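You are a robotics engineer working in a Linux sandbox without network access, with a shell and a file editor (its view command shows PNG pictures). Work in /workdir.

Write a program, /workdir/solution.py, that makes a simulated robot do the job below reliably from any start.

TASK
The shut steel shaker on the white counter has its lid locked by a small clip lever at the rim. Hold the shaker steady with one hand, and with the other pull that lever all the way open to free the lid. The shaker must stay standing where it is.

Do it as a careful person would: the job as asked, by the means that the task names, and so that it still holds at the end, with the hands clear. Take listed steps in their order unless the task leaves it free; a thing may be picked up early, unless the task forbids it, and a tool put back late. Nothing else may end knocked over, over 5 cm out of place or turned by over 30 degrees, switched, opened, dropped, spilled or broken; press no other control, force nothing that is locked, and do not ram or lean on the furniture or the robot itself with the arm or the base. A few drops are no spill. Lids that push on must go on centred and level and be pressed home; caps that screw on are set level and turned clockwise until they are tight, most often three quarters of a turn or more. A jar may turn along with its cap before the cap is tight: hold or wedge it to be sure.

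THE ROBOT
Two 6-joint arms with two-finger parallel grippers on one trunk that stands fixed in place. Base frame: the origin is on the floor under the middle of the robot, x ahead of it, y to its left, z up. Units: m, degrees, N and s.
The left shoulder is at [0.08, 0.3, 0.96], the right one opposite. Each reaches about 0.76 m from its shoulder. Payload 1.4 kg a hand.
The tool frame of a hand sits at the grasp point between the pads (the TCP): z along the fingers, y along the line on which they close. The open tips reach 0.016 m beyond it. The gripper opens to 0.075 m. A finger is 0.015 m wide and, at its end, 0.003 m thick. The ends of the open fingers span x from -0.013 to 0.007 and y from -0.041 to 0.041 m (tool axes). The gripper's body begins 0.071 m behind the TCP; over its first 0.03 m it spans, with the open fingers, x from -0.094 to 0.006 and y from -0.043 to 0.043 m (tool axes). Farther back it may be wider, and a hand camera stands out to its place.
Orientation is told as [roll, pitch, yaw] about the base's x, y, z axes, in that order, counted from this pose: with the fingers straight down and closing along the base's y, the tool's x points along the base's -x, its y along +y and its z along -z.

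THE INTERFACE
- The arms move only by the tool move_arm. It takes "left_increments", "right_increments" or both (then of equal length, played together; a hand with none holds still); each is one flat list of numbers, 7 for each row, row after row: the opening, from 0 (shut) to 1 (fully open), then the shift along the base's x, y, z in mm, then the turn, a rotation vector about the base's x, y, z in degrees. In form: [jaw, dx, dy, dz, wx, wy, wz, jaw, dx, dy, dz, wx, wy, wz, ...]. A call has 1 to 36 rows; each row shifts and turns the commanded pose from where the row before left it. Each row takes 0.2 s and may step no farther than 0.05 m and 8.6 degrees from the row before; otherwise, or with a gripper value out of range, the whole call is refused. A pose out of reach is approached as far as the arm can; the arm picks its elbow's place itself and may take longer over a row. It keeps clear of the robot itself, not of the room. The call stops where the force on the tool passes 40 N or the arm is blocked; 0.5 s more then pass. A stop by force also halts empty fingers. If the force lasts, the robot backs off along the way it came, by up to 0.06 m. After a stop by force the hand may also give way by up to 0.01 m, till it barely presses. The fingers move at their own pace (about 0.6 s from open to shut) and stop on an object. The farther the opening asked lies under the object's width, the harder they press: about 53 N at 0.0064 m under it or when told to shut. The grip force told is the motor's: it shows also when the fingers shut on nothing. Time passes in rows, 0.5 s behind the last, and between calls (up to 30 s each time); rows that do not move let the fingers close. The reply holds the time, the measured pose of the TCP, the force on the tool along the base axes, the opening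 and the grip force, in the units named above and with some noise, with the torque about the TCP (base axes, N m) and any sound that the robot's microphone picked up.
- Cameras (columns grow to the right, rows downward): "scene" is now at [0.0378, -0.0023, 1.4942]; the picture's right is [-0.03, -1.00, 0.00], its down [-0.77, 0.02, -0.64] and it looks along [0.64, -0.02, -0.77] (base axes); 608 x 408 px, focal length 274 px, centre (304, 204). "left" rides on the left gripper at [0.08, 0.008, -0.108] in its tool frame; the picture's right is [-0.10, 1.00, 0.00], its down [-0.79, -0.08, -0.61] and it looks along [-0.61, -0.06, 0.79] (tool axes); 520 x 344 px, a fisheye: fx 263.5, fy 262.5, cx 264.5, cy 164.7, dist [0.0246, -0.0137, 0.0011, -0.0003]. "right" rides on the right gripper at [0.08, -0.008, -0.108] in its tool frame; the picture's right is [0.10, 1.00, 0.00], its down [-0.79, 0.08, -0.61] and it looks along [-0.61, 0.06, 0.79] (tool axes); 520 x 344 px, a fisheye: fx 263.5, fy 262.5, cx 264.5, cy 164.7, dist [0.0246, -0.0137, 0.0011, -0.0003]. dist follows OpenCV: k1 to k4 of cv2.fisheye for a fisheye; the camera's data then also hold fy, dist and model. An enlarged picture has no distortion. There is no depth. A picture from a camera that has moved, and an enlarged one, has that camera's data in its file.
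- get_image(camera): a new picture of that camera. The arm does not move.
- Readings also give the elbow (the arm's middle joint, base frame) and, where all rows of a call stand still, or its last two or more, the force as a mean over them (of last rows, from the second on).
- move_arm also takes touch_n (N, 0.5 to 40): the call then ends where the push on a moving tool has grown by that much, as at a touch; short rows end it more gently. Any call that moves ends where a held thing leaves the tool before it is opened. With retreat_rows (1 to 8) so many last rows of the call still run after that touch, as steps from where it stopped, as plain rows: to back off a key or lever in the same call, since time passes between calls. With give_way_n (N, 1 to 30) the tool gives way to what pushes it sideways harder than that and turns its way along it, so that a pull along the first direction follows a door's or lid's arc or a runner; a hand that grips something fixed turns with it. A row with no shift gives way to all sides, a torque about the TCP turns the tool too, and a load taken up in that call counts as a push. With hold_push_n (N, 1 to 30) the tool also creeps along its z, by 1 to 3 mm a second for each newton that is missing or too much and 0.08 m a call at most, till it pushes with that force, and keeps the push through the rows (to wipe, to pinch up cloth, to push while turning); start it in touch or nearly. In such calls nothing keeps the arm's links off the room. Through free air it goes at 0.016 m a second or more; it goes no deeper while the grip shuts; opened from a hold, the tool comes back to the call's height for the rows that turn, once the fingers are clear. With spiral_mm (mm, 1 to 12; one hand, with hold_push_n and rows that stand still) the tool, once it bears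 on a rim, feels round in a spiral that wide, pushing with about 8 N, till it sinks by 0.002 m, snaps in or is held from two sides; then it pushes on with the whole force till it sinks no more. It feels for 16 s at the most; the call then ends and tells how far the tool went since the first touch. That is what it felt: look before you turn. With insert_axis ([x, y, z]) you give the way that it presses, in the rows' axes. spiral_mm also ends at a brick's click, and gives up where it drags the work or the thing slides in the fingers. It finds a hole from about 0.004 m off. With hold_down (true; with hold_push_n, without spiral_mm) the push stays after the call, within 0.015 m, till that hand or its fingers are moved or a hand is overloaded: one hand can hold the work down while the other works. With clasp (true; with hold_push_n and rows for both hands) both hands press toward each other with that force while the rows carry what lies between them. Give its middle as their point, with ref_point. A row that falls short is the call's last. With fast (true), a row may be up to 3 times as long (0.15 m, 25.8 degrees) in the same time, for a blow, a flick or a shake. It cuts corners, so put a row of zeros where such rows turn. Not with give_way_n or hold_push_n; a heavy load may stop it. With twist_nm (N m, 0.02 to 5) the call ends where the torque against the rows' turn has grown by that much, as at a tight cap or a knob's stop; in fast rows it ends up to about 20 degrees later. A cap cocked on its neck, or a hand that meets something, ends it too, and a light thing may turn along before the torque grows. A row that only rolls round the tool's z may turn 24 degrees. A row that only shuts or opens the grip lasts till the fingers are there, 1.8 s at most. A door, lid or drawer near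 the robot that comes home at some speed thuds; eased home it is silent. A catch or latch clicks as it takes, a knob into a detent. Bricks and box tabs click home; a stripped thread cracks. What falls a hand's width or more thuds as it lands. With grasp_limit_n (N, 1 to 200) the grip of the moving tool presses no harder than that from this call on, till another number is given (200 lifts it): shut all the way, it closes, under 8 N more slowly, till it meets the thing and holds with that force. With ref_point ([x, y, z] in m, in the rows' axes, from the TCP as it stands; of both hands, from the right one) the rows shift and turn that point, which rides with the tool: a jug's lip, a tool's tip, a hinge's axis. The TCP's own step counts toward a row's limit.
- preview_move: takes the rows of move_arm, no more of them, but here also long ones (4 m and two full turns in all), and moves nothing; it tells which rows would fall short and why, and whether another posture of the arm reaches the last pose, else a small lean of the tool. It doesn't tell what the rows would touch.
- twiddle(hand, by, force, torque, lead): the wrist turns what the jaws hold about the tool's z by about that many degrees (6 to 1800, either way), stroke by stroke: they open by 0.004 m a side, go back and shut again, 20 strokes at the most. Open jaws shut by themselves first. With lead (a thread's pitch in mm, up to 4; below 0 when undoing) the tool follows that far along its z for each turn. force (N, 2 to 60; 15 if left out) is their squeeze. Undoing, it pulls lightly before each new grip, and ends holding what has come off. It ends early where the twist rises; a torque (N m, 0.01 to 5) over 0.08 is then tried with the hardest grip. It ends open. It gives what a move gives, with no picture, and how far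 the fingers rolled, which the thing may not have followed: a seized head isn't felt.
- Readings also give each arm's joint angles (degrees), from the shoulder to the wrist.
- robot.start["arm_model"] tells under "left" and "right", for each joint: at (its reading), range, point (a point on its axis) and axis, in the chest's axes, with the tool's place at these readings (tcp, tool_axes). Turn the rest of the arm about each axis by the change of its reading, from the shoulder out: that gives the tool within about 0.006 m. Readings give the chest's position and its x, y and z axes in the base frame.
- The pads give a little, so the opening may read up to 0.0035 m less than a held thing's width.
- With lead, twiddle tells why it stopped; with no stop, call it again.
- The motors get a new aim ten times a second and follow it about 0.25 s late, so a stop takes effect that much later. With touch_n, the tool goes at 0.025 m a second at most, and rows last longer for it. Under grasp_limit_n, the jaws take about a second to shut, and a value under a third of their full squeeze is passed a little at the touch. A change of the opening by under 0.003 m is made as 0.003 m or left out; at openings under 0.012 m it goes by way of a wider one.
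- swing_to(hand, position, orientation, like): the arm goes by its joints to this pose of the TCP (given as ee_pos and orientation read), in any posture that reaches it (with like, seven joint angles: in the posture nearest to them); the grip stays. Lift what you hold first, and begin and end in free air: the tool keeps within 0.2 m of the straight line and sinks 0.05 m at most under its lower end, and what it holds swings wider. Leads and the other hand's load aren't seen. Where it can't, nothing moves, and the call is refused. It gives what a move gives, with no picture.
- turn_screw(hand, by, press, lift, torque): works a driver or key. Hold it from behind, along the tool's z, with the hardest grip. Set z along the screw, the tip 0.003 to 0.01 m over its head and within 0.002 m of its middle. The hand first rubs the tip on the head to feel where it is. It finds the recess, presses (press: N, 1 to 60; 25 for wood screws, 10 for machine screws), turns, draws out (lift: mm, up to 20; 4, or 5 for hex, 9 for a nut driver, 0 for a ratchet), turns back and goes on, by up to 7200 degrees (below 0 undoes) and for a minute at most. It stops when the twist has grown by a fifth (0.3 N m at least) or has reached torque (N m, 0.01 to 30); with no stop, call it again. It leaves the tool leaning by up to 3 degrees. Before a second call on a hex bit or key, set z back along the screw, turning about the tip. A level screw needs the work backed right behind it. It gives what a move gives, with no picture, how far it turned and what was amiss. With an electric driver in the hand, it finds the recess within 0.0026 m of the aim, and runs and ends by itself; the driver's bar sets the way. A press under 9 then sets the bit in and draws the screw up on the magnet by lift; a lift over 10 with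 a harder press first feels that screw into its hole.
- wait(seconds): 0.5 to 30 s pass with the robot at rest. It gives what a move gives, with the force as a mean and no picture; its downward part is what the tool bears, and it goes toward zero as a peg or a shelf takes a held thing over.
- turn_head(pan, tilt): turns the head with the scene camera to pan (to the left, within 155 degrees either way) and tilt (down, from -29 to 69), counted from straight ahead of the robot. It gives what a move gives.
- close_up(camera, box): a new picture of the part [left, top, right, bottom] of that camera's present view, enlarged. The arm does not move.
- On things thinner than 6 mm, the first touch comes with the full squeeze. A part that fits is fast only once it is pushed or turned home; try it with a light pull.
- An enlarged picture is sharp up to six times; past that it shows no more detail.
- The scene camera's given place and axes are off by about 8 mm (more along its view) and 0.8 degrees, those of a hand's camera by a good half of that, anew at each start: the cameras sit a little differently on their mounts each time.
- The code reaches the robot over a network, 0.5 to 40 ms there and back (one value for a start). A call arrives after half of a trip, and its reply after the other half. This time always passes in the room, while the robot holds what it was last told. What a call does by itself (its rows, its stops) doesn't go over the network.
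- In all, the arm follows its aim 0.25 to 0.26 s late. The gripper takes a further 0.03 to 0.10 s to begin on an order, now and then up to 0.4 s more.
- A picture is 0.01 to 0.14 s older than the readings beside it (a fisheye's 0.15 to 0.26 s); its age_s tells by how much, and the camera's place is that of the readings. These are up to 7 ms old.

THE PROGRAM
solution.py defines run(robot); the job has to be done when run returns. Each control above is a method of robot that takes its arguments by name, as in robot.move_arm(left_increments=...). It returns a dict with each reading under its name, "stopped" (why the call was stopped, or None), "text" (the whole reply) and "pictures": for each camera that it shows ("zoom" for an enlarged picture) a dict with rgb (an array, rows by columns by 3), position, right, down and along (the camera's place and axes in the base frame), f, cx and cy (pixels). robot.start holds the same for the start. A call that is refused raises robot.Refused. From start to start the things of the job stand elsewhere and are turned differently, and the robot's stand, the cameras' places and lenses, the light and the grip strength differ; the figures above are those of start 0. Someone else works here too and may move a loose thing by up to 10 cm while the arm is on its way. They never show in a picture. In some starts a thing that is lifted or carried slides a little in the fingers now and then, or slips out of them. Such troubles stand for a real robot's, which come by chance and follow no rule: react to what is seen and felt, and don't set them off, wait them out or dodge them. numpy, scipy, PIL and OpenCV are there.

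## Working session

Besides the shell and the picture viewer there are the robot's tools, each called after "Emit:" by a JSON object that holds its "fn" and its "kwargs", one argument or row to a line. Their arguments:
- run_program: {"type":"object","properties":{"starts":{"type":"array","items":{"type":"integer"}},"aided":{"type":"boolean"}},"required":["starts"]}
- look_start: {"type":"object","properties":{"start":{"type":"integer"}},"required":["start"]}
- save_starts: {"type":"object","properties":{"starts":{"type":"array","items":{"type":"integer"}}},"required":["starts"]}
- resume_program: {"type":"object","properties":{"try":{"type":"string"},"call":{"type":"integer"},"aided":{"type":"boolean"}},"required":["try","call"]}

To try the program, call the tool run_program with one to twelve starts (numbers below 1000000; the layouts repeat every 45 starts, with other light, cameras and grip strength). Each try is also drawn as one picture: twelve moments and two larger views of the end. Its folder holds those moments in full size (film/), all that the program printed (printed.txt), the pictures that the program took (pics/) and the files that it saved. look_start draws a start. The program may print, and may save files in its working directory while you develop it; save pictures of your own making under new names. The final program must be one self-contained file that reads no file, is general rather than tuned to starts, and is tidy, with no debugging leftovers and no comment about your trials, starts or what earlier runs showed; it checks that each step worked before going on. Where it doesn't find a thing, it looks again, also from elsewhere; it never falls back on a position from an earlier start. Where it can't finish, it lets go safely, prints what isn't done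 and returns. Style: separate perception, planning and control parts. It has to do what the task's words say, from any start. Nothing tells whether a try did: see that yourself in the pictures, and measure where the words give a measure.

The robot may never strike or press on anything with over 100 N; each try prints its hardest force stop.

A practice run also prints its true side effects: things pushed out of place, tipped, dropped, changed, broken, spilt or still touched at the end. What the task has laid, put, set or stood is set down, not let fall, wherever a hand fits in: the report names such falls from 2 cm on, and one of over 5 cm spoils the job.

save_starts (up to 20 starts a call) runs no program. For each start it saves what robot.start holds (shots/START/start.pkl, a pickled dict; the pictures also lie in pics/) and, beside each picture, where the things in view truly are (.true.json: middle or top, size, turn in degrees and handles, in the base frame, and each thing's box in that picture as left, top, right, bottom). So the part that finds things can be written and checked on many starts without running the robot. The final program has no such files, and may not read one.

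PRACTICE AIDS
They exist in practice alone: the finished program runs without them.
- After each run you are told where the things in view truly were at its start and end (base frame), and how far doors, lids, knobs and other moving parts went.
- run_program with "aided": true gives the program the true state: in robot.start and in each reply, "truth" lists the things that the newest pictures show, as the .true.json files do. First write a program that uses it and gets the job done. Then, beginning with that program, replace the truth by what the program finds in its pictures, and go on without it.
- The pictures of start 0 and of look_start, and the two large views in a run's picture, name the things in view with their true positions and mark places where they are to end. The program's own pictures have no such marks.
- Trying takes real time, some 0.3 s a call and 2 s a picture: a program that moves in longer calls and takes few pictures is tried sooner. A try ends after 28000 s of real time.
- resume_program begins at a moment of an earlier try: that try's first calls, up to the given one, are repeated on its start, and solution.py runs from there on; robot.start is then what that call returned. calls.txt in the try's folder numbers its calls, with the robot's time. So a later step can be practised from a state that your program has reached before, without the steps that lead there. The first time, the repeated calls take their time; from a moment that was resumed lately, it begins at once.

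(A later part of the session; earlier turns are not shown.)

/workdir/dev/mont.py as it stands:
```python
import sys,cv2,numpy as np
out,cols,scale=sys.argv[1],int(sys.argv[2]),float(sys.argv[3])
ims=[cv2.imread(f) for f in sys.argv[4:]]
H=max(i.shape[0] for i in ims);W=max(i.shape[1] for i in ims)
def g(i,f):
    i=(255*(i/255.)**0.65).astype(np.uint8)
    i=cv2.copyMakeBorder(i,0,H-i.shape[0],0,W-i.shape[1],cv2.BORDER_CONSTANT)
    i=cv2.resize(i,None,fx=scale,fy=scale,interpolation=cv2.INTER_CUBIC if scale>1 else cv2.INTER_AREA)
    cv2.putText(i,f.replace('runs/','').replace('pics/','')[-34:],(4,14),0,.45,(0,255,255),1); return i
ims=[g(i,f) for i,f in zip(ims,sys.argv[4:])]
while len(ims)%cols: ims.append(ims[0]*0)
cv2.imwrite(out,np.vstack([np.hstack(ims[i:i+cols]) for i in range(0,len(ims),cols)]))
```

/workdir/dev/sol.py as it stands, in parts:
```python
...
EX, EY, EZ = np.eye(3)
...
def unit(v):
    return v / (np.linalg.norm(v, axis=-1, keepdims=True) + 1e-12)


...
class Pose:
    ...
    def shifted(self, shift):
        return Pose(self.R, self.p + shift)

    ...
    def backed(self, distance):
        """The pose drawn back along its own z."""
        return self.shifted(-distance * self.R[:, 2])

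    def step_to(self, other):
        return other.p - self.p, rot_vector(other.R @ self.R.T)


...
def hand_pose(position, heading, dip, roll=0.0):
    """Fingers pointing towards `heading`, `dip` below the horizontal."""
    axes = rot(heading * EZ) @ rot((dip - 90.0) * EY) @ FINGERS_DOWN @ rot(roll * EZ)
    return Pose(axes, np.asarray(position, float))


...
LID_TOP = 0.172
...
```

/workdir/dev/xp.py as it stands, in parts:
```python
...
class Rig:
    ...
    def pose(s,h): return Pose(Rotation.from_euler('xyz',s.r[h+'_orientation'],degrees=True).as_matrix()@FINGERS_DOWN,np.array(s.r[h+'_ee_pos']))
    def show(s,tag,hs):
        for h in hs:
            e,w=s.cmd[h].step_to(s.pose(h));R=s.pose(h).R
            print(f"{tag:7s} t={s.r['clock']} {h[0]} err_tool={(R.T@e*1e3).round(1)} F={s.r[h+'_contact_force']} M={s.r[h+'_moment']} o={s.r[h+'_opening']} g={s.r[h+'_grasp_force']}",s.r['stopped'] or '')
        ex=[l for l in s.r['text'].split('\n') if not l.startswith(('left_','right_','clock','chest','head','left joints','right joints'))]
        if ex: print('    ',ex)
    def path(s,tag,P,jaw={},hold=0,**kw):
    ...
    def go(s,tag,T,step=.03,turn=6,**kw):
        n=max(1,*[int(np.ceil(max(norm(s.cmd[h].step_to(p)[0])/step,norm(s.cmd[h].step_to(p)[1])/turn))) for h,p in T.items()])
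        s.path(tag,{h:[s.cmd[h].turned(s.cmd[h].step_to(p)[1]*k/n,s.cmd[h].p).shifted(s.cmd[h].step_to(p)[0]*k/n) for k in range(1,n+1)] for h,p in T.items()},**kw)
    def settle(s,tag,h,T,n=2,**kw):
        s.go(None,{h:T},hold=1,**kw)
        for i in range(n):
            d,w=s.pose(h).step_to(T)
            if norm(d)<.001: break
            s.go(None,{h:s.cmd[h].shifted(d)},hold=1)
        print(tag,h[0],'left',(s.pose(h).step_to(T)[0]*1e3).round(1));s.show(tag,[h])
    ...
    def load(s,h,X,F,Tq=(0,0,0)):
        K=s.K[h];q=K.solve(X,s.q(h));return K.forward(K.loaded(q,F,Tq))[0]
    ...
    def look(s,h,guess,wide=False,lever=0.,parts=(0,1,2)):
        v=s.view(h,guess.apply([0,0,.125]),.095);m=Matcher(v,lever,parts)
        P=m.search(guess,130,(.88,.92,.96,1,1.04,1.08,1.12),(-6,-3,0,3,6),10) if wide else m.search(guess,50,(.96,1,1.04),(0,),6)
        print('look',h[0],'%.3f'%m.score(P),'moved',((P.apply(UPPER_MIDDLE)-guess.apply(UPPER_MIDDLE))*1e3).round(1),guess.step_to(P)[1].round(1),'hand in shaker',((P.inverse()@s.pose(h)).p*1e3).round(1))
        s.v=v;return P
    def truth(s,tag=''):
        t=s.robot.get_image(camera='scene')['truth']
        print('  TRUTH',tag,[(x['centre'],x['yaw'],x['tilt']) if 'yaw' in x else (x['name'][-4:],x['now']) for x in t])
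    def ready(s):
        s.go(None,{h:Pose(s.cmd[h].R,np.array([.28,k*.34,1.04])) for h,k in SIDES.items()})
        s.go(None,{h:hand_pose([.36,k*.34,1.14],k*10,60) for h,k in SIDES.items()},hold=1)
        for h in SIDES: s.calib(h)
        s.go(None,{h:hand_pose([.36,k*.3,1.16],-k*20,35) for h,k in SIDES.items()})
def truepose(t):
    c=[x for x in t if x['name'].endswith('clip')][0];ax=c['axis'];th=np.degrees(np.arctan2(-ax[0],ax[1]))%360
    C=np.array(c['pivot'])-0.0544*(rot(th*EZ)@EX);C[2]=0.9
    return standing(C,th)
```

```bash
cd /workdir; cat shots/0/pics/*scene*.true.json | head -120; ls runs; ls runs/010_start0 runs/010_start0/*| head -80; cat runs/010_start0/printed.txt | cut -c1-260
```

```text
{"time_s": 0.0, "things": [{"name": "front steel shaker", "centre": [0.564, -0.084, 0.982], "size": [0.105, 0.117, 0.164], "yaw": -172.0, "tilt": 0, "foot_top_z": [0.9, 1.064], "box": [311, 147, 361, 213]}, {"name": "front steel shaker clip", "centre": [0.522, -0.039, 1.05], "handles": [[0.516, -0.033, 1.066]], "moves": "turns", "axis": [-0.69, -0.72, 0.0], "pivot": [0.524, -0.04, 1.025], "now": 0.0, "shut_open": [0.0, 50.0], "box": [311, 162, 323, 180]}, {"name": "front steel shaker lid", "centre": [0.563, -0.078, 1.058], "handles": [[0.554, -0.016, 1.059]], "moves": "turns", "axis": [0.99, 0.14, 0.0], "pivot": [0.571, -0.134, 1.058], "now": -0.0, "shut_open": [0.0, 105.0], "box": [304, 141, 358, 172]}]}002_start1
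005_start0
005_start10
006_start0
007_start11
007_start13
007_start15
007_start17
007_start2
007_start23
007_start24
007_start35
007_start37
007_start4
007_start6
007_start9
008_start0
009_start0
010_start0
runs/010_start0/calls.txt
runs/010_start0/film.png
runs/010_start0/log.pkl
runs/010_start0/printed.txt
runs/010_start0/solution.py

runs/010_start0:
calls.txt
film
film.png
log.pkl
pics
printed.txt
solution.py

runs/010_start0/film:
00_0s.png
01_13s.png
02_18s.png
03_32s.png
04_39s.png
05_44s.png
06_53s.png
07_55s.png
08_57s.png
09_60s.png
10_62s.png
11_65s.png

runs/010_start0/pics:
000_left.json
000_left.png
000_right.json
000_right.png
000_scene.json
000_scene.png
003_zoom.json
003_zoom.png
004_zoom.json
004_zoom.png
008_right.json
008_right.png
009_zoom.json
009_zoom.png
012_left.json
012_left.png
013_zoom.json
013_zoom.png
018_right.json
018_right.png
019_zoom.json
019_zoom.png
029_scene.json
029_scene.png
030_right.json
030_right.png
031_zoom.json
031_zoom.png
032_left.json
032_left.png
033_zoom.json
033_zoom.png
038_left.json
038_left.png
039_zoom.json
039_zoom.png
043_left.json
043_left.png
044_zoom.json
044_zoom.png
047_scene.json
047_scene.png
049_scene.json
049_scene.png
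051_scene.json
051_scene.png
053_scene.json
053_scene.png
055_scene.json
055_scene.png
cam left [-0.0027  0.001   0.0066]
cam right [-0.0022  0.0026  0.0026]
view    t=7.8 r err_tool=[7.1 0.4 1.5] F=[-1.7, -2.2, 1.2] M=[-0.04, 0.09, -0.02] o=0.0749 g=0.0 
look r 0.261 moved [ 1.9  2.8 -4.9] [ 0.2  1.7 -0.8] hand in shaker [ 18.  105.4 219.8]
view    t=12.6 l err_tool=[ 7.5 -1.1  0.8] F=[-5.6, 5.1, -4.2] M=[0.02, 0.0, -0.04] o=0.038 g=0.1 
look l 0.289 moved [ 6.2 -3.4 -2.2] [ 2.9 -2.9 -1.5] hand in shaker [153.1   2.7 199. ]
near r left [-0.6 -0.5 -1.3]
near    t=17.7 r err_tool=[-0.   0.7  2.4] F=[0.0, 0.5, 0.6] M=[-0.02, 0.02, 0.0] o=0.0185 g=0.0 
look r 0.241 moved [-0.3 -0.9  2.4] [ 0.5 -0.6  1.9] hand in shaker [  2.2   7.1 193.1]
touch   t=20.6 r err_tool=[-2.8  0.6  5.1] F=[5.6, 1.9, 2.2] M=[-0.05, 0.03, -0.03] o=0.0185 g=0.2 
press4  t=22.6 r err_tool=[-39.9  -2.6   1.4] F=[-1.1, 0.3, 2.9] M=[0.06, -0.16, -0.01] o=0.0185 g=0.6 
[ 0.0046  0.0031 -0.0011] [ 0.3834 -1.4004 -0.12  ]
press8  t=24.5 r err_tool=[-75.9  -6.7   1.3] F=[2.4, 1.7, 8.8] M=[0.04, -0.09, -0.04] o=0.0185 g=0.2 
[ 0.0048  0.0024 -0.003 ] [ 0.1667 -1.3108 -0.0913]
press12 t=26.9 r err_tool=[-122.5  -12.5   11.6] F=[0.0, -0.2, 0.3] M=[0.08, -0.09, -0.02] o=0.0185 g=0.1 stopped in row 7 (right hand): the arm was blocked (hand on something outside); the commanded pose is now the measured one
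     ['stops so far: 1', 'stopped in row 7 (right hand): the arm was blocked (hand on something outside); the commanded pose is now the measured one']
[0.0097 0.0057 0.006 ] [ 1.2607 -3.6162  0.1031]
press16 t=32.4 r err_tool=[-154.6  -16.4   11.1] F=[-1.3, -0.4, -0.2] M=[0.05, -0.1, -0.01] o=0.0185 g=0.0 stopped in row 22 (right hand): the arm was blocked (hand on something outside); the commanded pose is now the measured one
     ['stops so far: 2', 'stopped in row 22 (right hand): the arm was blocked (hand on something outside); the commanded pose is now the measured one']
[0.0058 0.0043 0.0044] [ 0.1818 -1.8017  0.3703]
press20 t=38.6 r err_tool=[-183.   -23.4   21.5] F=[-4.9, -1.5, -0.7] M=[0.03, -0.12, 0.05] o=0.0185 g=0.5 stopped in row 26 (right hand): the arm was blocked (hand on something outside); the commanded pose is now the measured one
     ['stops so far: 3', 'stopped in row 26 (right hand): the arm was blocked (hand on something outside); the commanded pose is now the measured one']
[ 0.006   0.0032 -0.0003] [ 0.1417 -1.3343  0.618 ]
  TRUTH  [([0.564, -0.084, 0.982], -172.0, 0), ('clip', 0.0), (' lid', -0.0)]
look r 0.243 moved [-1.6 -2.4 -3.2] [-0.5  1.2  0.9] hand in shaker [  0.4   1.3 185. ]
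look l 0.309 moved [ 0.7  1.1 -0.1] [0. 0. 0.] hand in shaker [152.3   3.2 200.4]
near l left [-1.7  1.5 -3. ]
near    t=44.1 l err_tool=[ 0.6  0.3 -1.5] F=[0.6, 0.9, 1.9] M=[-0.02, 0.02, -0.04] o=0.038 g=0.1 
     ['stops so far: 3']
look l 0.274 moved [-1.2 -0.2  1.3] [-0.1  0.   0.2] hand in shaker [ 86.6  -1.5 179.6]
at l left [-2.5  1.7 -2.6]
at      t=48.4 l err_tool=[1.6 0.9 0.3] F=[1.1, 0.0, 1.9] M=[0.06, -0.01, -0.02] o=0.038 g=0.0 
     ['stops so far: 3']
look l 0.284 moved [-0.4  0.1  0.4] [-0.1 -0.1 -0.1] hand in shaker [ 68.   -0.9 171.8]
grip    t=52.5 l err_tool=[ 5.8 -0.3  1.2] F=[2.7, -2.1, 1.0] M=[0.01, -0.05, -0.07] o=0.0195 g=16.2 
     ['stops so far: 3']
  TRUTH  [([0.564, -0.084, 0.982], -172.0, 0), ('clip', 0.0), (' lid', -0.0)]
pull3   t=54.9 l err_tool=[-18.6   0.7   0.6] F=[1.8, -1.3, 1.0] M=[-0.07, -0.05, -0.14] o=0.0158 g=16.1 
     ['stops so far: 3']
  TRUTH  [([0.564, -0.084, 0.982], -171.0, 0), ('clip', 0.2), (' lid', -0.0)]
pull5   t=56.6 l err_tool=[-33.7   2.6   1.5] F=[4.5, -3.7, 4.1] M=[0.05, 0.0, -0.01] o=0.0158 g=15.9 
     ['stops so far: 3']
  TRUTH  [([0.564, -0.083, 0.982], -171.0, 0), ('clip', 0.4), (' lid', -0.0)]
pull7   t=58.4 l err_tool=[-48.9   3.7   3.2] F=[3.8, -2.1, 4.2] M=[-0.12, -0.1, -0.05] o=0.0158 g=15.7 
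     ['stops so far: 3']
  TRUTH  [([0.563, -0.083, 0.982], -171.0, 0), ('clip', 0.4), (' lid', -0.0)]
pull9   t=60.2 l err_tool=[-63.5   4.3   4.4] F=[3.5, -2.8, 5.2] M=[-0.19, -0.12, -0.04] o=0.0158 g=15.7 
     ['stops so far: 3']
  TRUTH  [([0.563, -0.083, 0.983], -171.0, 1), ('clip', 0.4), (' lid', -0.0)]
pull11  t=62.4 l err_tool=[-76.6   4.7   4. ] F=[2.7, -3.4, 6.8] M=[-0.13, -0.12, -0.06] o=0.0158 g=16.5 
     ['stops so far: 3']
  TRUTH  [([0.562, -0.081, 0.983], -171.0, 2), ('clip', 0.4), (' lid', -0.0)]
pull13  t=64.7 l err_tool=[-98.3   5.5   7.6] F=[3.0, -1.5, 2.5] M=[-0.08, -0.07, -0.11] o=0.0158 g=16.4 stopped in row 6 (left hand): the arm was blocked; the commanded pose is now the measured one
     ['stops so far: 4', 'stopped in row 6 (left hand): the arm was blocked; the commanded pose is now the measured one']
  TRUTH  [([0.558, -0.077, 0.983], -171.0, 1), ('clip', -0.0), (' lid', -0.0)]
look l 0.296 moved [-4.   6.5  0.9] [1.4 1.3 0.8] hand in shaker [7.180e+01 1.000e-01 1.611e+02]
```

View /workdir/start0/pics/000_scene.png

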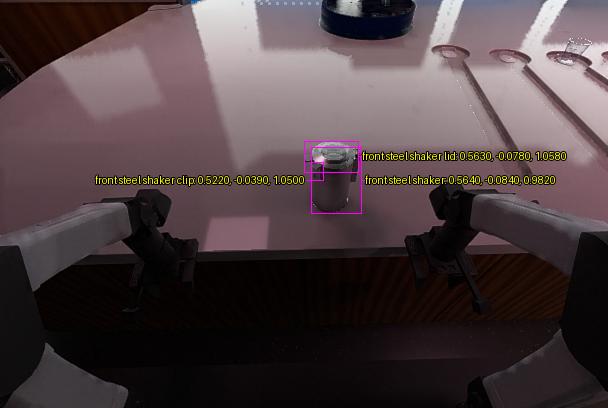

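```bash
cd /workdir/runs/010_start0; python ../../dev/mont.py /tmp/m.png 3 0.8 pics/009_zoom.png pics/013_zoom.png pics/031_zoom.png pics/044_zoom.png film/08_57s.png film/10_62s.png; ls pics | tail; cat calls.txt | tail -30 | cut -c1-200
```

```text
055_scene.json
055_scene.png
057_scene.json
057_scene.png
059_scene.json
059_scene.png
060_left.json
060_left.png
061_zoom.json
061_zoom.png
24 38.6 s get_image
25 38.7 s close_up
26 39.8 s get_image
27 39.8 s close_up
28 42.2 s move_arm
29 43.1 s move_arm
30 44.1 s move_arm
31 44.1 s get_image
32 44.1 s close_up
33 46.6 s move_arm
34 47.5 s move_arm
35 48.4 s move_arm
36 48.4 s get_image
37 48.5 s close_up
38 52.5 s move_arm
39 52.5 s get_image
40 54.9 s move_arm
41 54.9 s get_image
42 56.6 s move_arm
43 56.7 s get_image
44 58.4 s move_arm
45 58.4 s get_image
46 60.2 s move_arm
47 60.2 s get_image
48 62.4 s move_arm
49 62.5 s get_image
50 64.7 s move_arm
51 64.7 s get_image
52 64.7 s get_image
53 64.8 s close_up
```

View /tmp/m.png

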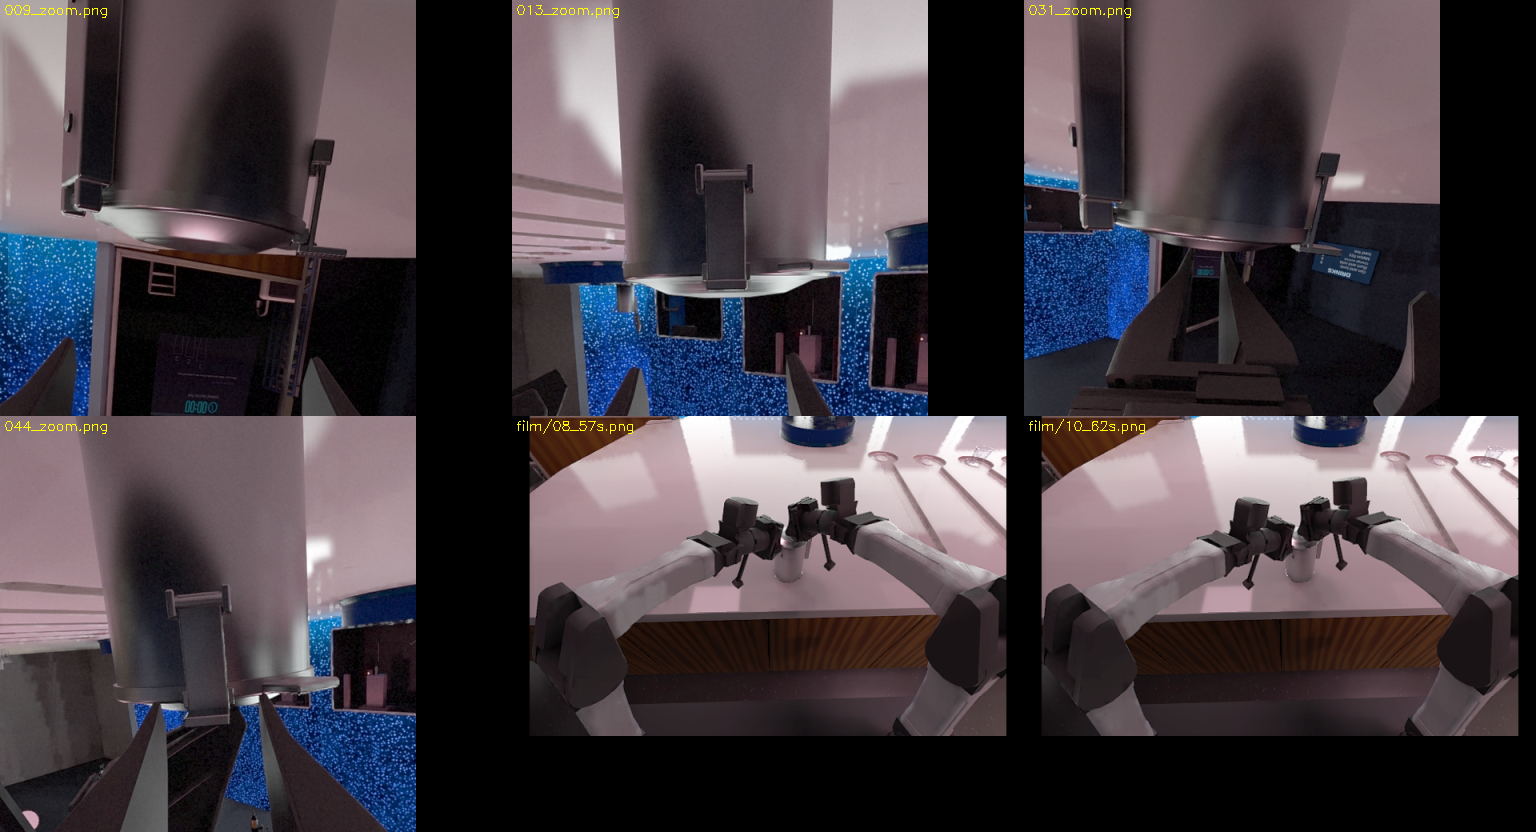

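```bash
cd /workdir; cat > solution.py <<'E'
import sys,os; sys.path.insert(0,'/workdir/dev')
from xp import *
def run(robot):
    b=Rig(robot); S=truepose(robot.start['truth']); b.ready()
    H,P='right','left'; beta=80
    G=hand_pose(LID_TOP*EZ,beta+180,25); G=G.shifted(-G.R@[.005,0,.013])
    b.go('view',{H:S@G.backed(.10)},hold=1); SH=b.look(H,S,True)
    T=hand_pose([.066,0,.167],180,25); T=T.backed(.006)
    b.go('view',{P:S@T.backed(.08)},hold=1,jaw={P:.5}); SP=b.look(P,S,True)
    b.settle('near',H,SH@G.shifted(.012*EZ),jaw={H:.25}); SH=b.look(H,SH)
    b.go('touch',{H:SH@G},step=.004,hold=2)
    for k in range(3):
        try:
            b.go('hold',{H:b.cmd[H]},hold=30,hold_push_n=15,hold_down=True,insert_axis=[0,0,-1]); print(*[x.round(4) for x in (SH@G).step_to(b.pose(H))])
        except robot.Refused as e:
            print('REFUSED',e); break
    b.truth(); b.look(H,SH)
    b.r=robot.wait(seconds=2); print(b.r['text'])
    SP=b.look(P,SP)
    b.settle('near',P,SP@T.backed(.02)); SP=b.look(P,SP)
    b.settle('at',P,SP@T,step=.008); SP=b.look(P,SP)
    b.go('grip',{P:b.cmd[P]},hold=4,jaw={P:0},grasp_limit_n=20); b.truth()
    X=b.pose(P)
    for f in (3,5,7,9,11,13):
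        b.go('pull%d'%f,{P:b.load(P,X,f*SP.R@unit(np.array([1,0,-.6])))},step=.005,turn=2,hold=2); b.show('',[H]); b.truth()
    b.look(P,SP,parts=(0,2))
E
```

```text
(no output)
```

Emit:
{"fn": "run_program", "kwargs": {
  "starts": [0],
  "aided": true
}}

```text
start 0: the program ran to its end; ended at 68 s after 51 calls; force stops 0; side effects: shaker hand lid is still touched; shaker hand clip is still touched; picture: runs/011_start0/film.png
truly, at the start (base frame, m): front steel shaker middle [0.564, -0.084, 0.982], turned -172.0 degrees; front steel shaker clip middle [0.522, -0.039, 1.05], turned to 0.0 degrees (shut 0.0, open 50.0); front steel shaker lid middle [0.563, -0.078, 1.058], turned to -0.0 degrees (shut 0.0, open 105.0)
truly, at the end (base frame, m): front steel shaker middle [0.573, -0.072, 0.983], turned -174.0 degrees; front steel shaker clip middle [0.533, -0.025, 1.05], turned to 1.2 degrees (shut 0.0, open 50.0); front steel shaker lid middle [0.572, -0.065, 1.059], turned to -0.0 degrees (shut 0.0, open 105.0)
truly, parts that move: front steel shaker clip turns from 0 (shut) to 50 (open) degrees: 0 at the start, 0 to 1.2 on the way, 1.2 at the end; front steel shaker lid turns from 0 (shut) to 105 (open) degrees: -0 at the start, -0 to -0 on the way, -0 at the end
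  0.5]
at      t=52.6 l err_tool=[ 5.2 -0.8 -0.7] F=[-4.7, 3.7, -2.3] M=[-0.02, -0.04, 0.0] o=0.038 g=0.0 
     ['stops so far: 1']
look l 0.285 moved [-1.5 -2.3  0.1] [ 0.2 -0.  -0.2] hand in shaker [ 71.2  -3.1 168.6]
grip    t=56.8 l err_tool=[ 3.9 -3.2 -0.4] F=[-2.5, 2.5, 0.5] M=[-0.08, -0.01, -0.12] o=0.0158 g=16.3 
     ['stops so far: 1']
  TRUTH  [([0.575, -0.076, 0.982], -175.0, 0), ('clip', 0.0), (' lid', -0.0)]
pull3   t=59.0 l err_tool=[-23.    1.7   0.7] F=[3.0, -2.4, 2.9] M=[-0.04, 0.01, -0.05] o=0.0158 g=15.6 
     ['stops so far: 1']
        t=59.0 r err_tool=[2.4 0.1 3.9] F=[-2.2, -0.6, 10.6] M=[-0.26, 0.64, 0.03] o=0.0185 g=0.0 
     ['stops so far: 1']
  TRUTH  [([0.575, -0.076, 0.982], -175.0, 0), ('clip', 0.4), (' lid', -0.0)]
pull5   t=60.8 l err_tool=[-38.1   2.9   1.9] F=[5.2, -4.3, 6.1] M=[0.0, -0.01, -0.02] o=0.0158 g=16.1 
     ['stops so far: 1']
        t=60.8 r err_tool=[2.5 0.  3.9] F=[-2.3, -0.9, 10.6] M=[-0.24, 0.56, 0.02] o=0.0185 g=0.0 
     ['stops so far: 1']
  TRUTH  [([0.575, -0.076, 0.982], -175.0, 0), ('clip', 0.5), (' lid', -0.0)]
pull7   t=62.5 l err_tool=[-53.1   3.8   3.9] F=[4.3, -3.4, 4.1] M=[-0.08, -0.06, 0.0] o=0.0158 g=15.8 
     ['stops so far: 1']
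        t=62.5 r err_tool=[2.4 0.4 4. ] F=[-3.0, 0.6, 10.3] M=[-0.28, 0.71, 0.03] o=0.0185 g=0.1 
     ['stops so far: 1']
  TRUTH  [([0.575, -0.076, 0.982], -175.0, 0), ('clip', 0.6), (' lid', -0.0)]
pull9   t=64.3 l err_tool=[-66.8   4.3   4.9] F=[2.0, -3.1, 4.2] M=[-0.16, -0.12, 0.08] o=0.0158 g=16.5 
     ['stops so far: 1']
        t=64.3 r err_tool=[2.2 1.2 4.2] F=[-3.4, -1.2, 11.3] M=[-0.25, 0.67, -0.07] o=0.0185 g=0.0 
     ['stops so far: 1']
  TRUTH  [([0.575, -0.075, 0.982], -175.0, 0), ('clip', 0.8), (' lid', -0.0)]
pull11  t=66.0 l err_tool=[-80.5   5.4   7.9] F=[5.9, -6.0, 7.8] M=[-0.08, -0.18, 0.06] o=0.0158 g=16.4 
     ['stops so far: 1']
        t=66.0 r err_tool=[2.1 1.5 4.3] F=[-3.0, -1.1, 11.7] M=[-0.23, 0.6, -0.06] o=0.0185 g=0.0 
     ['stops so far: 1']
  TRUTH  [([0.575, -0.075, 0.982], -175.0, 1), ('clip', 1.0), (' lid', -0.0)]
pull13  t=67.8 l err_tool=[-92.2   6.2   6.6] F=[5.6, -4.5, 8.6] M=[-0.07, -0.13, 0.03] o=0.0158 g=17.1 
     ['stops so far: 1']
        t=67.8 r err_tool=[1.4 2.7 4.8] F=[-2.6, 0.1, 10.8] M=[-0.24, 0.63, -0.1] o=0.0185 g=0.1 
     ['stops so far: 1']
  TRUTH  [([0.573, -0.072, 0.983], -174.0, 1), ('clip', 1.2), (' lid', -0.0)]
look l 0.276 moved [-2.1  8.8 -4.8] [0.1 0.6 1.3] hand in shaker [ 72.5  -0.4 167.5]
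```

```bash
cd /workdir; head -60 runs/011_start0/printed.txt | cut -c1-400
```

```text
cam left [-0.003   0.001   0.0063]
cam right [-0.0023  0.0025  0.0031]
view    t=7.9 r err_tool=[8.9 1.1 1.3] F=[-5.7, -2.8, -1.5] M=[-0.09, 0.11, -0.03] o=0.0749 g=0.0 
look r 0.261 moved [ 2.6  3.  -6.9] [ 0.3  2.  -0.8] hand in shaker [ 19.6 107.1 219.9]
view    t=12.7 l err_tool=[ 8.6 -1.   1.4] F=[-5.5, 4.3, -3.2] M=[0.06, 0.11, 0.02] o=0.038 g=0.1 
look l 0.299 moved [ 6.7 -3.5 -2.5] [ 2.9 -2.9 -1.6] hand in shaker [153.5   3.2 197.8]
near r left [-0.9 -0.4  1.2]
near    t=17.9 r err_tool=[ 3.4 -0.5  4.9] F=[-2.5, -1.7, -2.5] M=[-0.01, -0.05, 0.01] o=0.0185 g=0.1 
look r 0.262 moved [-0.  -1.   4.2] [ 0.2 -0.5  1.6] hand in shaker [  1.8   7.4 188.7]
touch   t=20.5 r err_tool=[-2.9  0.1  4.6] F=[3.4, 1.3, 3.5] M=[-0.01, 0.07, -0.02] o=0.0185 g=0.0 
hold    t=27.2 r err_tool=[ 1.6 -2.4 25.6] F=[1.1, 0.1, 7.9] M=[0.09, 0.01, -0.01] o=0.0185 g=0.6 
[ 0.0212  0.0129 -0.0069] [  5.296  -13.1757   0.7535]
hold    t=34.4 r err_tool=[-3.3 -3.7 37.7] F=[-1.7, 0.1, 1.2] M=[-0.01, -0.09, 0.01] o=0.0185 g=0.1 stopped in row 31 (right hand): the arm was blocked (hand on something outside); the commanded pose is now the measured one
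     ['stops so far: 1', 'stopped in row 31 (right hand): the arm was blocked (hand on something outside); the commanded pose is now the measured one']
[0.0319 0.0203 0.0036] [ 10.3479 -24.7004   1.5036]
hold    t=41.2 r err_tool=[3.5 0.1 3.5] F=[-2.8, -0.6, 8.2] M=[-0.19, 0.46, -0.03] o=0.0185 g=0.1 
     ['stops so far: 1']
[0.0354 0.0225 0.0009] [ 14.348  -35.6208   1.857 ]
  TRUTH  [([0.574, -0.077, 0.982], -175.0, 0), ('clip', 0.0), (' lid', -0.0)]
look r 0.243 moved [11.8  4.1 -4.7] [-0.7  0.5 -4.2] hand in shaker [ -1.6 -19.5 188.4]
clock: 44.8
left_ee_pos: [0.4574, 0.0226, 1.0966]
left_orientation: [0.3, -64.6, -44.2]
left_contact_force: [-1.0, 0.7, 0.0]
left_mean force: [-0.07, 0.26, -0.1]
left_moment: [-0.01, -0.02, -0.02]
left_opening: 0.038
left_grasp_force: 0.1
left_joint angles: [31.7, 3.7, 0.0, 96.3, 15.9, 79.0, -5.5]
left_elbow: [0.0919, 0.28, 1.2231]
right_ee_pos: [0.5946, -0.0589, 1.0817]
right_orientation: [-145.0, -73.1, -177.8]
right_contact_force: [-4.0, -1.6, 11.7]
right_mean force: [-3.78, -1.48, 11.26]
right_still pressing with: 15
right_moment: [-0.3, 0.67, 0.02]
right_opening: 0.0185
right_grasp_force: 0.1
right_joint angles: [19.6, 25.4, 0.0, 110.1, -60.1, 71.8, -5.3]
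right_elbow: [0.1861, -0.2549, 1.1981]
chest position: [-0.0004, -0.0, 0.9598]
chest axes: [[1.0, 0.0, 0.0003], [0.0, 1.0, 0.0], [-0.0003, 0.0, 1.0]]
head pan, tilt: [-1.6, 50.0]
stops so far: 1
look l 0.267 moved [13.5  6.9 -0.7] [ 1.3  1.7 -3. ] hand in shaker [158.2  26.3 195.8]
near l left [-0.3 -0.4 -0.2]
near    t=48.3 l err_tool=[ 5.2 -3.2 -0.9] F=[-5.0, 1.8, -3.7] M=[-0.01, -0.04, 0.02] o=0.038 g=0.0 
     ['stops so far: 1']
look l 0.270 moved [-1.4  3.   1.7] [-1.3 -1.3 -0. ] hand in shaker [ 85.2   0.3 179.3]
at l left [-1.3  0.4  0.5]
at      t=52.6 l err_tool=[ 5.2 -0.8 -0.7] F=[-4.7, 3.7, -2.3] M=[-0.02, -0.04, 0.0] o=0.038 g=0.0 
     ['stops so far: 1']
look l 0.285 moved [-1.5 -2.3  0.1] [ 0.2 -0.  -0.2] hand in shaker [ 71.2  -3.1 168.6]
grip    t=56.8 l err_tool=[ 3.9 -3.2 -0.4] F=[-2.5, 2.5, 0.5] M=[-0.08, -0.01, -0.12] o=0.0158 g=16.3 
     ['stops so far: 1']
  TRUTH  [([0.575, -0.076, 0.982], -175.0, 0), ('clip', 0.0), (' lid', -0.0)]
pull3   t=59.0 l err_tool=[-23.    1.7   0.7] F=[3.0, -2.4, 2.9] M=[-0.04, 0.01, -0.05] o=0.0158 g=15.6 
     ['stops so far: 1']
        t=59.0 r err_tool=[2.4 0.1 3.9] F=[-2.2, -0.6, 10.6] M=[-0.26, 0.64, 0.03] o=0.0185 g=0.0 
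     ['stops so far: 1']
```

```bash
cd /workdir/runs/010_start0; python - <<'E'
from PIL import Image, ImageEnhance
import numpy as np
ims=[('pics/009_zoom.png',(330,160,470,340)),('pics/013_zoom.png',(190,190,350,390)),('pics/044_zoom.png',(160,260,360,440)),('pics/061_zoom.png',(140,220,380,480))]
out=Image.new('RGB',(1600,1400))
for k,(f,b) in enumerate(ims):
    i=Image.open(f).convert('RGB').crop(b); s=min(800/i.width,700/i.height); i=i.resize((int(i.width*s),int(i.height*s)),Image.BICUBIC).rotate(180)
    a=(np.asarray(i)/255.)**0.6*255
    out.paste(Image.fromarray(a.astype('uint8')),((k%2)*800,(k//2)*700))
out.save('/tmp/m.png')
E
```

```text
(no output)
```

View /tmp/m.png

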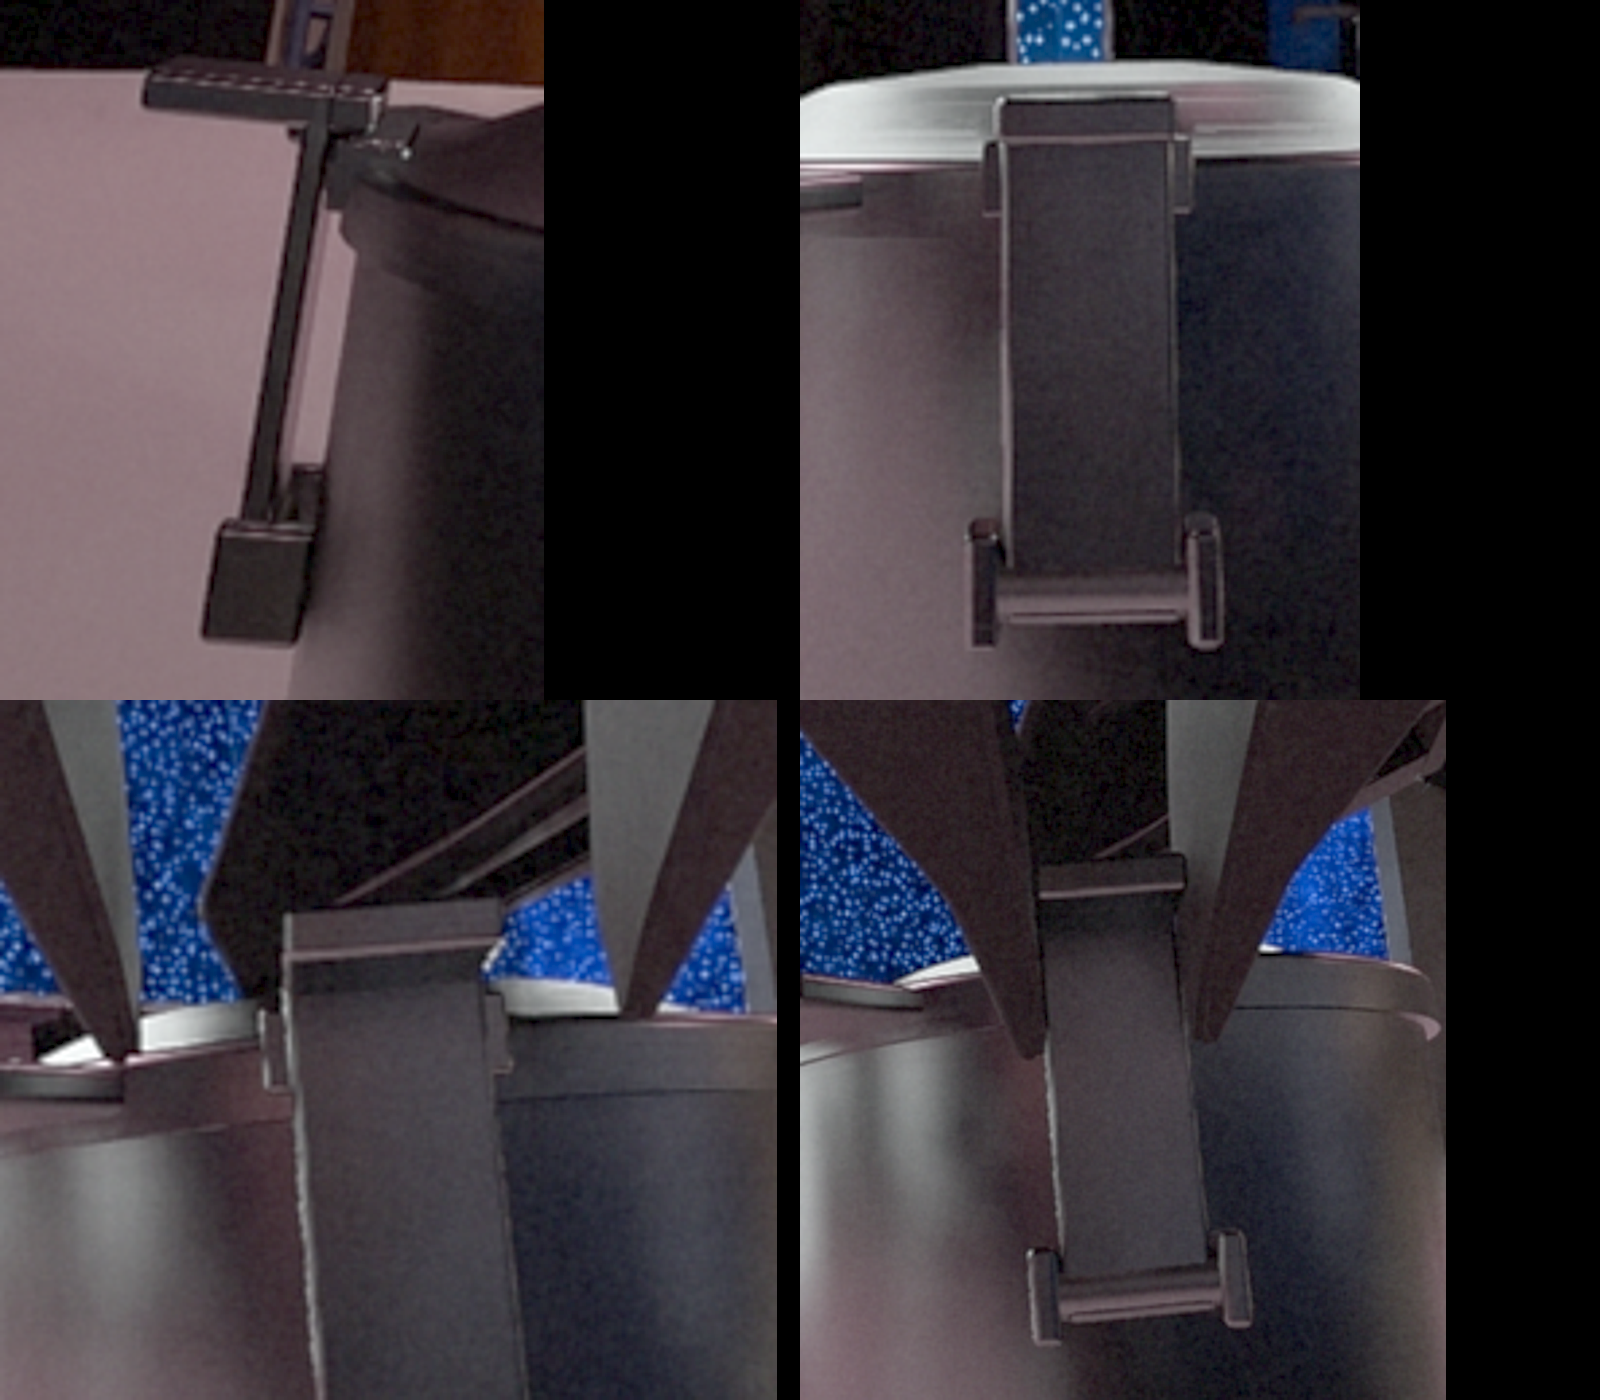

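```bash
cd /workdir; cat > solution.py <<'E'
import sys,os; sys.path.insert(0,'/workdir/dev')
from xp import *
def run(robot):
    b=Rig(robot); S=truepose(robot.start['truth']); b.ready()
    H,P='right','left'; beta=80
    G=hand_pose(LID_TOP*EZ,beta+180,25); G=G.shifted(-G.R@[.005,0,.013])
    b.go('view',{H:S@G.backed(.10)},hold=1); SH=b.look(H,S,True)
    T=hand_pose([.0565,0,.157],180,25); T=T.backed(.015)
    b.go('view',{P:S@T.backed(.08)},hold=1,jaw={P:.4}); SP=b.look(P,S,True)
    b.settle('near',H,SH@G.shifted(.012*EZ),jaw={H:.25}); SH=b.look(H,SH)
    b.go('touch',{H:SH@G},step=.004,hold=2)
    b.go('press',{H:b.load(H,SH@G,-7*EZ)},step=.008,turn=2,hold=2)
    b.settle('near',P,SP@T.backed(.02)); SP=b.look(P,SP)
    b.settle('at',P,SP@T,step=.008); SP=b.look(P,SP)
    b.go('grip',{P:b.cmd[P]},hold=4,jaw={P:0}); b.truth(); b.look(P,SP)
    X=b.pose(P)
    for f in (.2,.4,.6,.8,1.0,1.2,1.5):
        b.go('turn%.1f'%f,{P:b.load(P,X,np.zeros(3),f*SP.R[:,1])},step=.005,turn=2,hold=2); print('   moved',*[(SP.R.T@x).round(4) for x in X.step_to(b.pose(P))], 'M',(SP.R.T@b.r[P+'_moment']).round(2)); b.truth()
    b.look(P,SP,parts=(0,2))
    b.go('open',{P:b.pose(P)},hold=4,jaw={P:.4}); b.truth(); b.look(P,SP,parts=(0,2))
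E
```

```text
(no output)
```

Emit:
{"fn": "run_program", "kwargs": {
  "starts": [0],
  "aided": true
}}

```text
start 0: the program ran to its end; ended at 48 s after 52 calls; force stops 0; side effects: shaker hand lid is still touched; picture: runs/012_start0/film.png
truly, at the start (base frame, m): front steel shaker middle [0.564, -0.084, 0.982], turned -172.0 degrees; front steel shaker clip middle [0.522, -0.039, 1.05], turned to 0.0 degrees (shut 0.0, open 50.0); front steel shaker lid middle [0.563, -0.078, 1.058], turned to -0.0 degrees (shut 0.0, open 105.0)
truly, at the end (base frame, m): front steel shaker middle [0.564, -0.085, 0.982], turned -171.0 degrees; front steel shaker clip middle [0.522, -0.04, 1.05], turned to 0.0 degrees (shut 0.0, open 50.0); front steel shaker lid middle [0.563, -0.079, 1.058], turned to -0.0 degrees (shut 0.0, open 105.0)
truly, parts that move: front steel shaker clip turns from 0 (shut) to 50 (open) degrees: 0 at the start, 0 to 0 on the way, 0 at the end; front steel shaker lid turns from 0 (shut) to 105 (open) degrees: -0 at the start, -0 to -0 on the way, -0 at the end
.1] [ 0.1  0.1 -0.1] hand in shaker [ 68.2  -1.3 164.2]
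grip    t=33.8 l err_tool=[0.9 0.3 2.2] F=[-1.2, 2.0, 0.7] M=[-0.13, -0.1, -0.05] o=0.0191 g=53.0 
  TRUTH  [([0.564, -0.083, 0.982], -172.0, 0), ('clip', 0.0), (' lid', -0.0)]
look l 0.277 moved [ 0.1 -0.1 -0.2] [ 0.2  0.1 -0.3] hand in shaker [ 68.6  -0.2 163.6]
turn0.2 t=36.3 l err_tool=[ 6.7 -0.3  0.3] F=[-1.1, 0.3, 2.8] M=[0.0, 0.05, -0.01] o=0.0191 g=52.8 
   moved [-0.0003 -0.0002  0.0002] [-0.0491  0.2047  0.0966] M [ 0.04 -0.03 -0.01]
  TRUTH  [([0.564, -0.083, 0.982], -172.0, 0), ('clip', 0.0), (' lid', -0.0)]
turn0.4 t=37.6 l err_tool=[13.  -0.3  1. ] F=[-1.3, 1.0, 1.6] M=[0.08, 0.09, 0.05] o=0.0191 g=53.1 
   moved [-0.0011 -0.0005  0.0006] [-0.0387  0.5143  0.0096] M [ 0.01 -0.12  0.04]
  TRUTH  [([0.564, -0.084, 0.982], -172.0, 0), ('clip', 0.0), (' lid', -0.0)]
turn0.6 t=39.0 l err_tool=[19.4 -1.1  1.1] F=[-0.3, 1.1, 1.5] M=[0.13, 0.13, 0.03] o=0.0191 g=53.1 
   moved [-0.0012 -0.0002  0.0012] [-0.0675  0.8243  0.0142] M [ 0.   -0.19  0.02]
  TRUTH  [([0.564, -0.084, 0.982], -172.0, 0), ('clip', 0.0), (' lid', -0.0)]
turn0.8 t=40.4 l err_tool=[25.3 -1.6  2.4] F=[0.6, 0.7, 0.3] M=[0.06, 0.15, -0.02] o=0.0191 g=53.0 
   moved [-0.0025 -0.0001  0.0018] [-0.1145  1.2473 -0.0814] M [ 0.06 -0.15 -0.03]
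  TRUTH  [([0.565, -0.084, 0.982], -172.0, 1), ('clip', 0.0), (' lid', -0.0)]
turn1.0 t=41.7 l err_tool=[31.8 -1.9  3.3] F=[-0.4, 1.4, 0.6] M=[0.09, 0.18, 0.02] o=0.0191 g=52.8 
   moved [-0.0031 -0.0002  0.0022] [-0.1966  1.4596  0.0084] M [ 0.06 -0.19  0.01]
  TRUTH  [([0.565, -0.084, 0.982], -172.0, 1), ('clip', 0.0), (' lid', -0.0)]
turn1.2 t=43.1 l err_tool=[37.9 -2.1  4.3] F=[-1.0, 1.0, -0.6] M=[0.08, 0.18, 0.09] o=0.0191 g=53.1 
   moved [-0.0042 -0.0004  0.0028] [-0.255   1.9883 -0.0861] M [ 0.07 -0.19  0.08]
  TRUTH  [([0.565, -0.085, 0.983], -172.0, 1), ('clip', 0.0), (' lid', -0.0)]
turn1.5 t=44.7 l err_tool=[47.9 -2.7  5.6] F=[-4.3, 5.1, -4.7] M=[0.06, 0.14, 0.06] o=0.0191 g=52.6 
   moved [-0.0046 -0.0003  0.0033] [-0.2737  2.0942 -0.0865] M [ 0.06 -0.15  0.05]
  TRUTH  [([0.565, -0.085, 0.983], -172.0, 1), ('clip', 0.0), (' lid', -0.0)]
look l 0.295 moved [ 3.  -2.9  2.6] [ 0.9  0.6 -0.1] hand in shaker [ 68.5  -0.4 163. ]
open    t=47.5 l err_tool=[ 0.2 -0.7  1. ] F=[1.0, -0.5, 2.8] M=[-0.08, 0.01, -0.08] o=0.03 g=0.5 
  TRUTH  [([0.564, -0.085, 0.982], -171.0, 0), ('clip', 0.0), (' lid', -0.0)]
look l 0.301 moved [ 1.3 -1.  -0.2] [0.2 0.1 0.8] hand in shaker [ 64.7  -0.8 166.2]
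```

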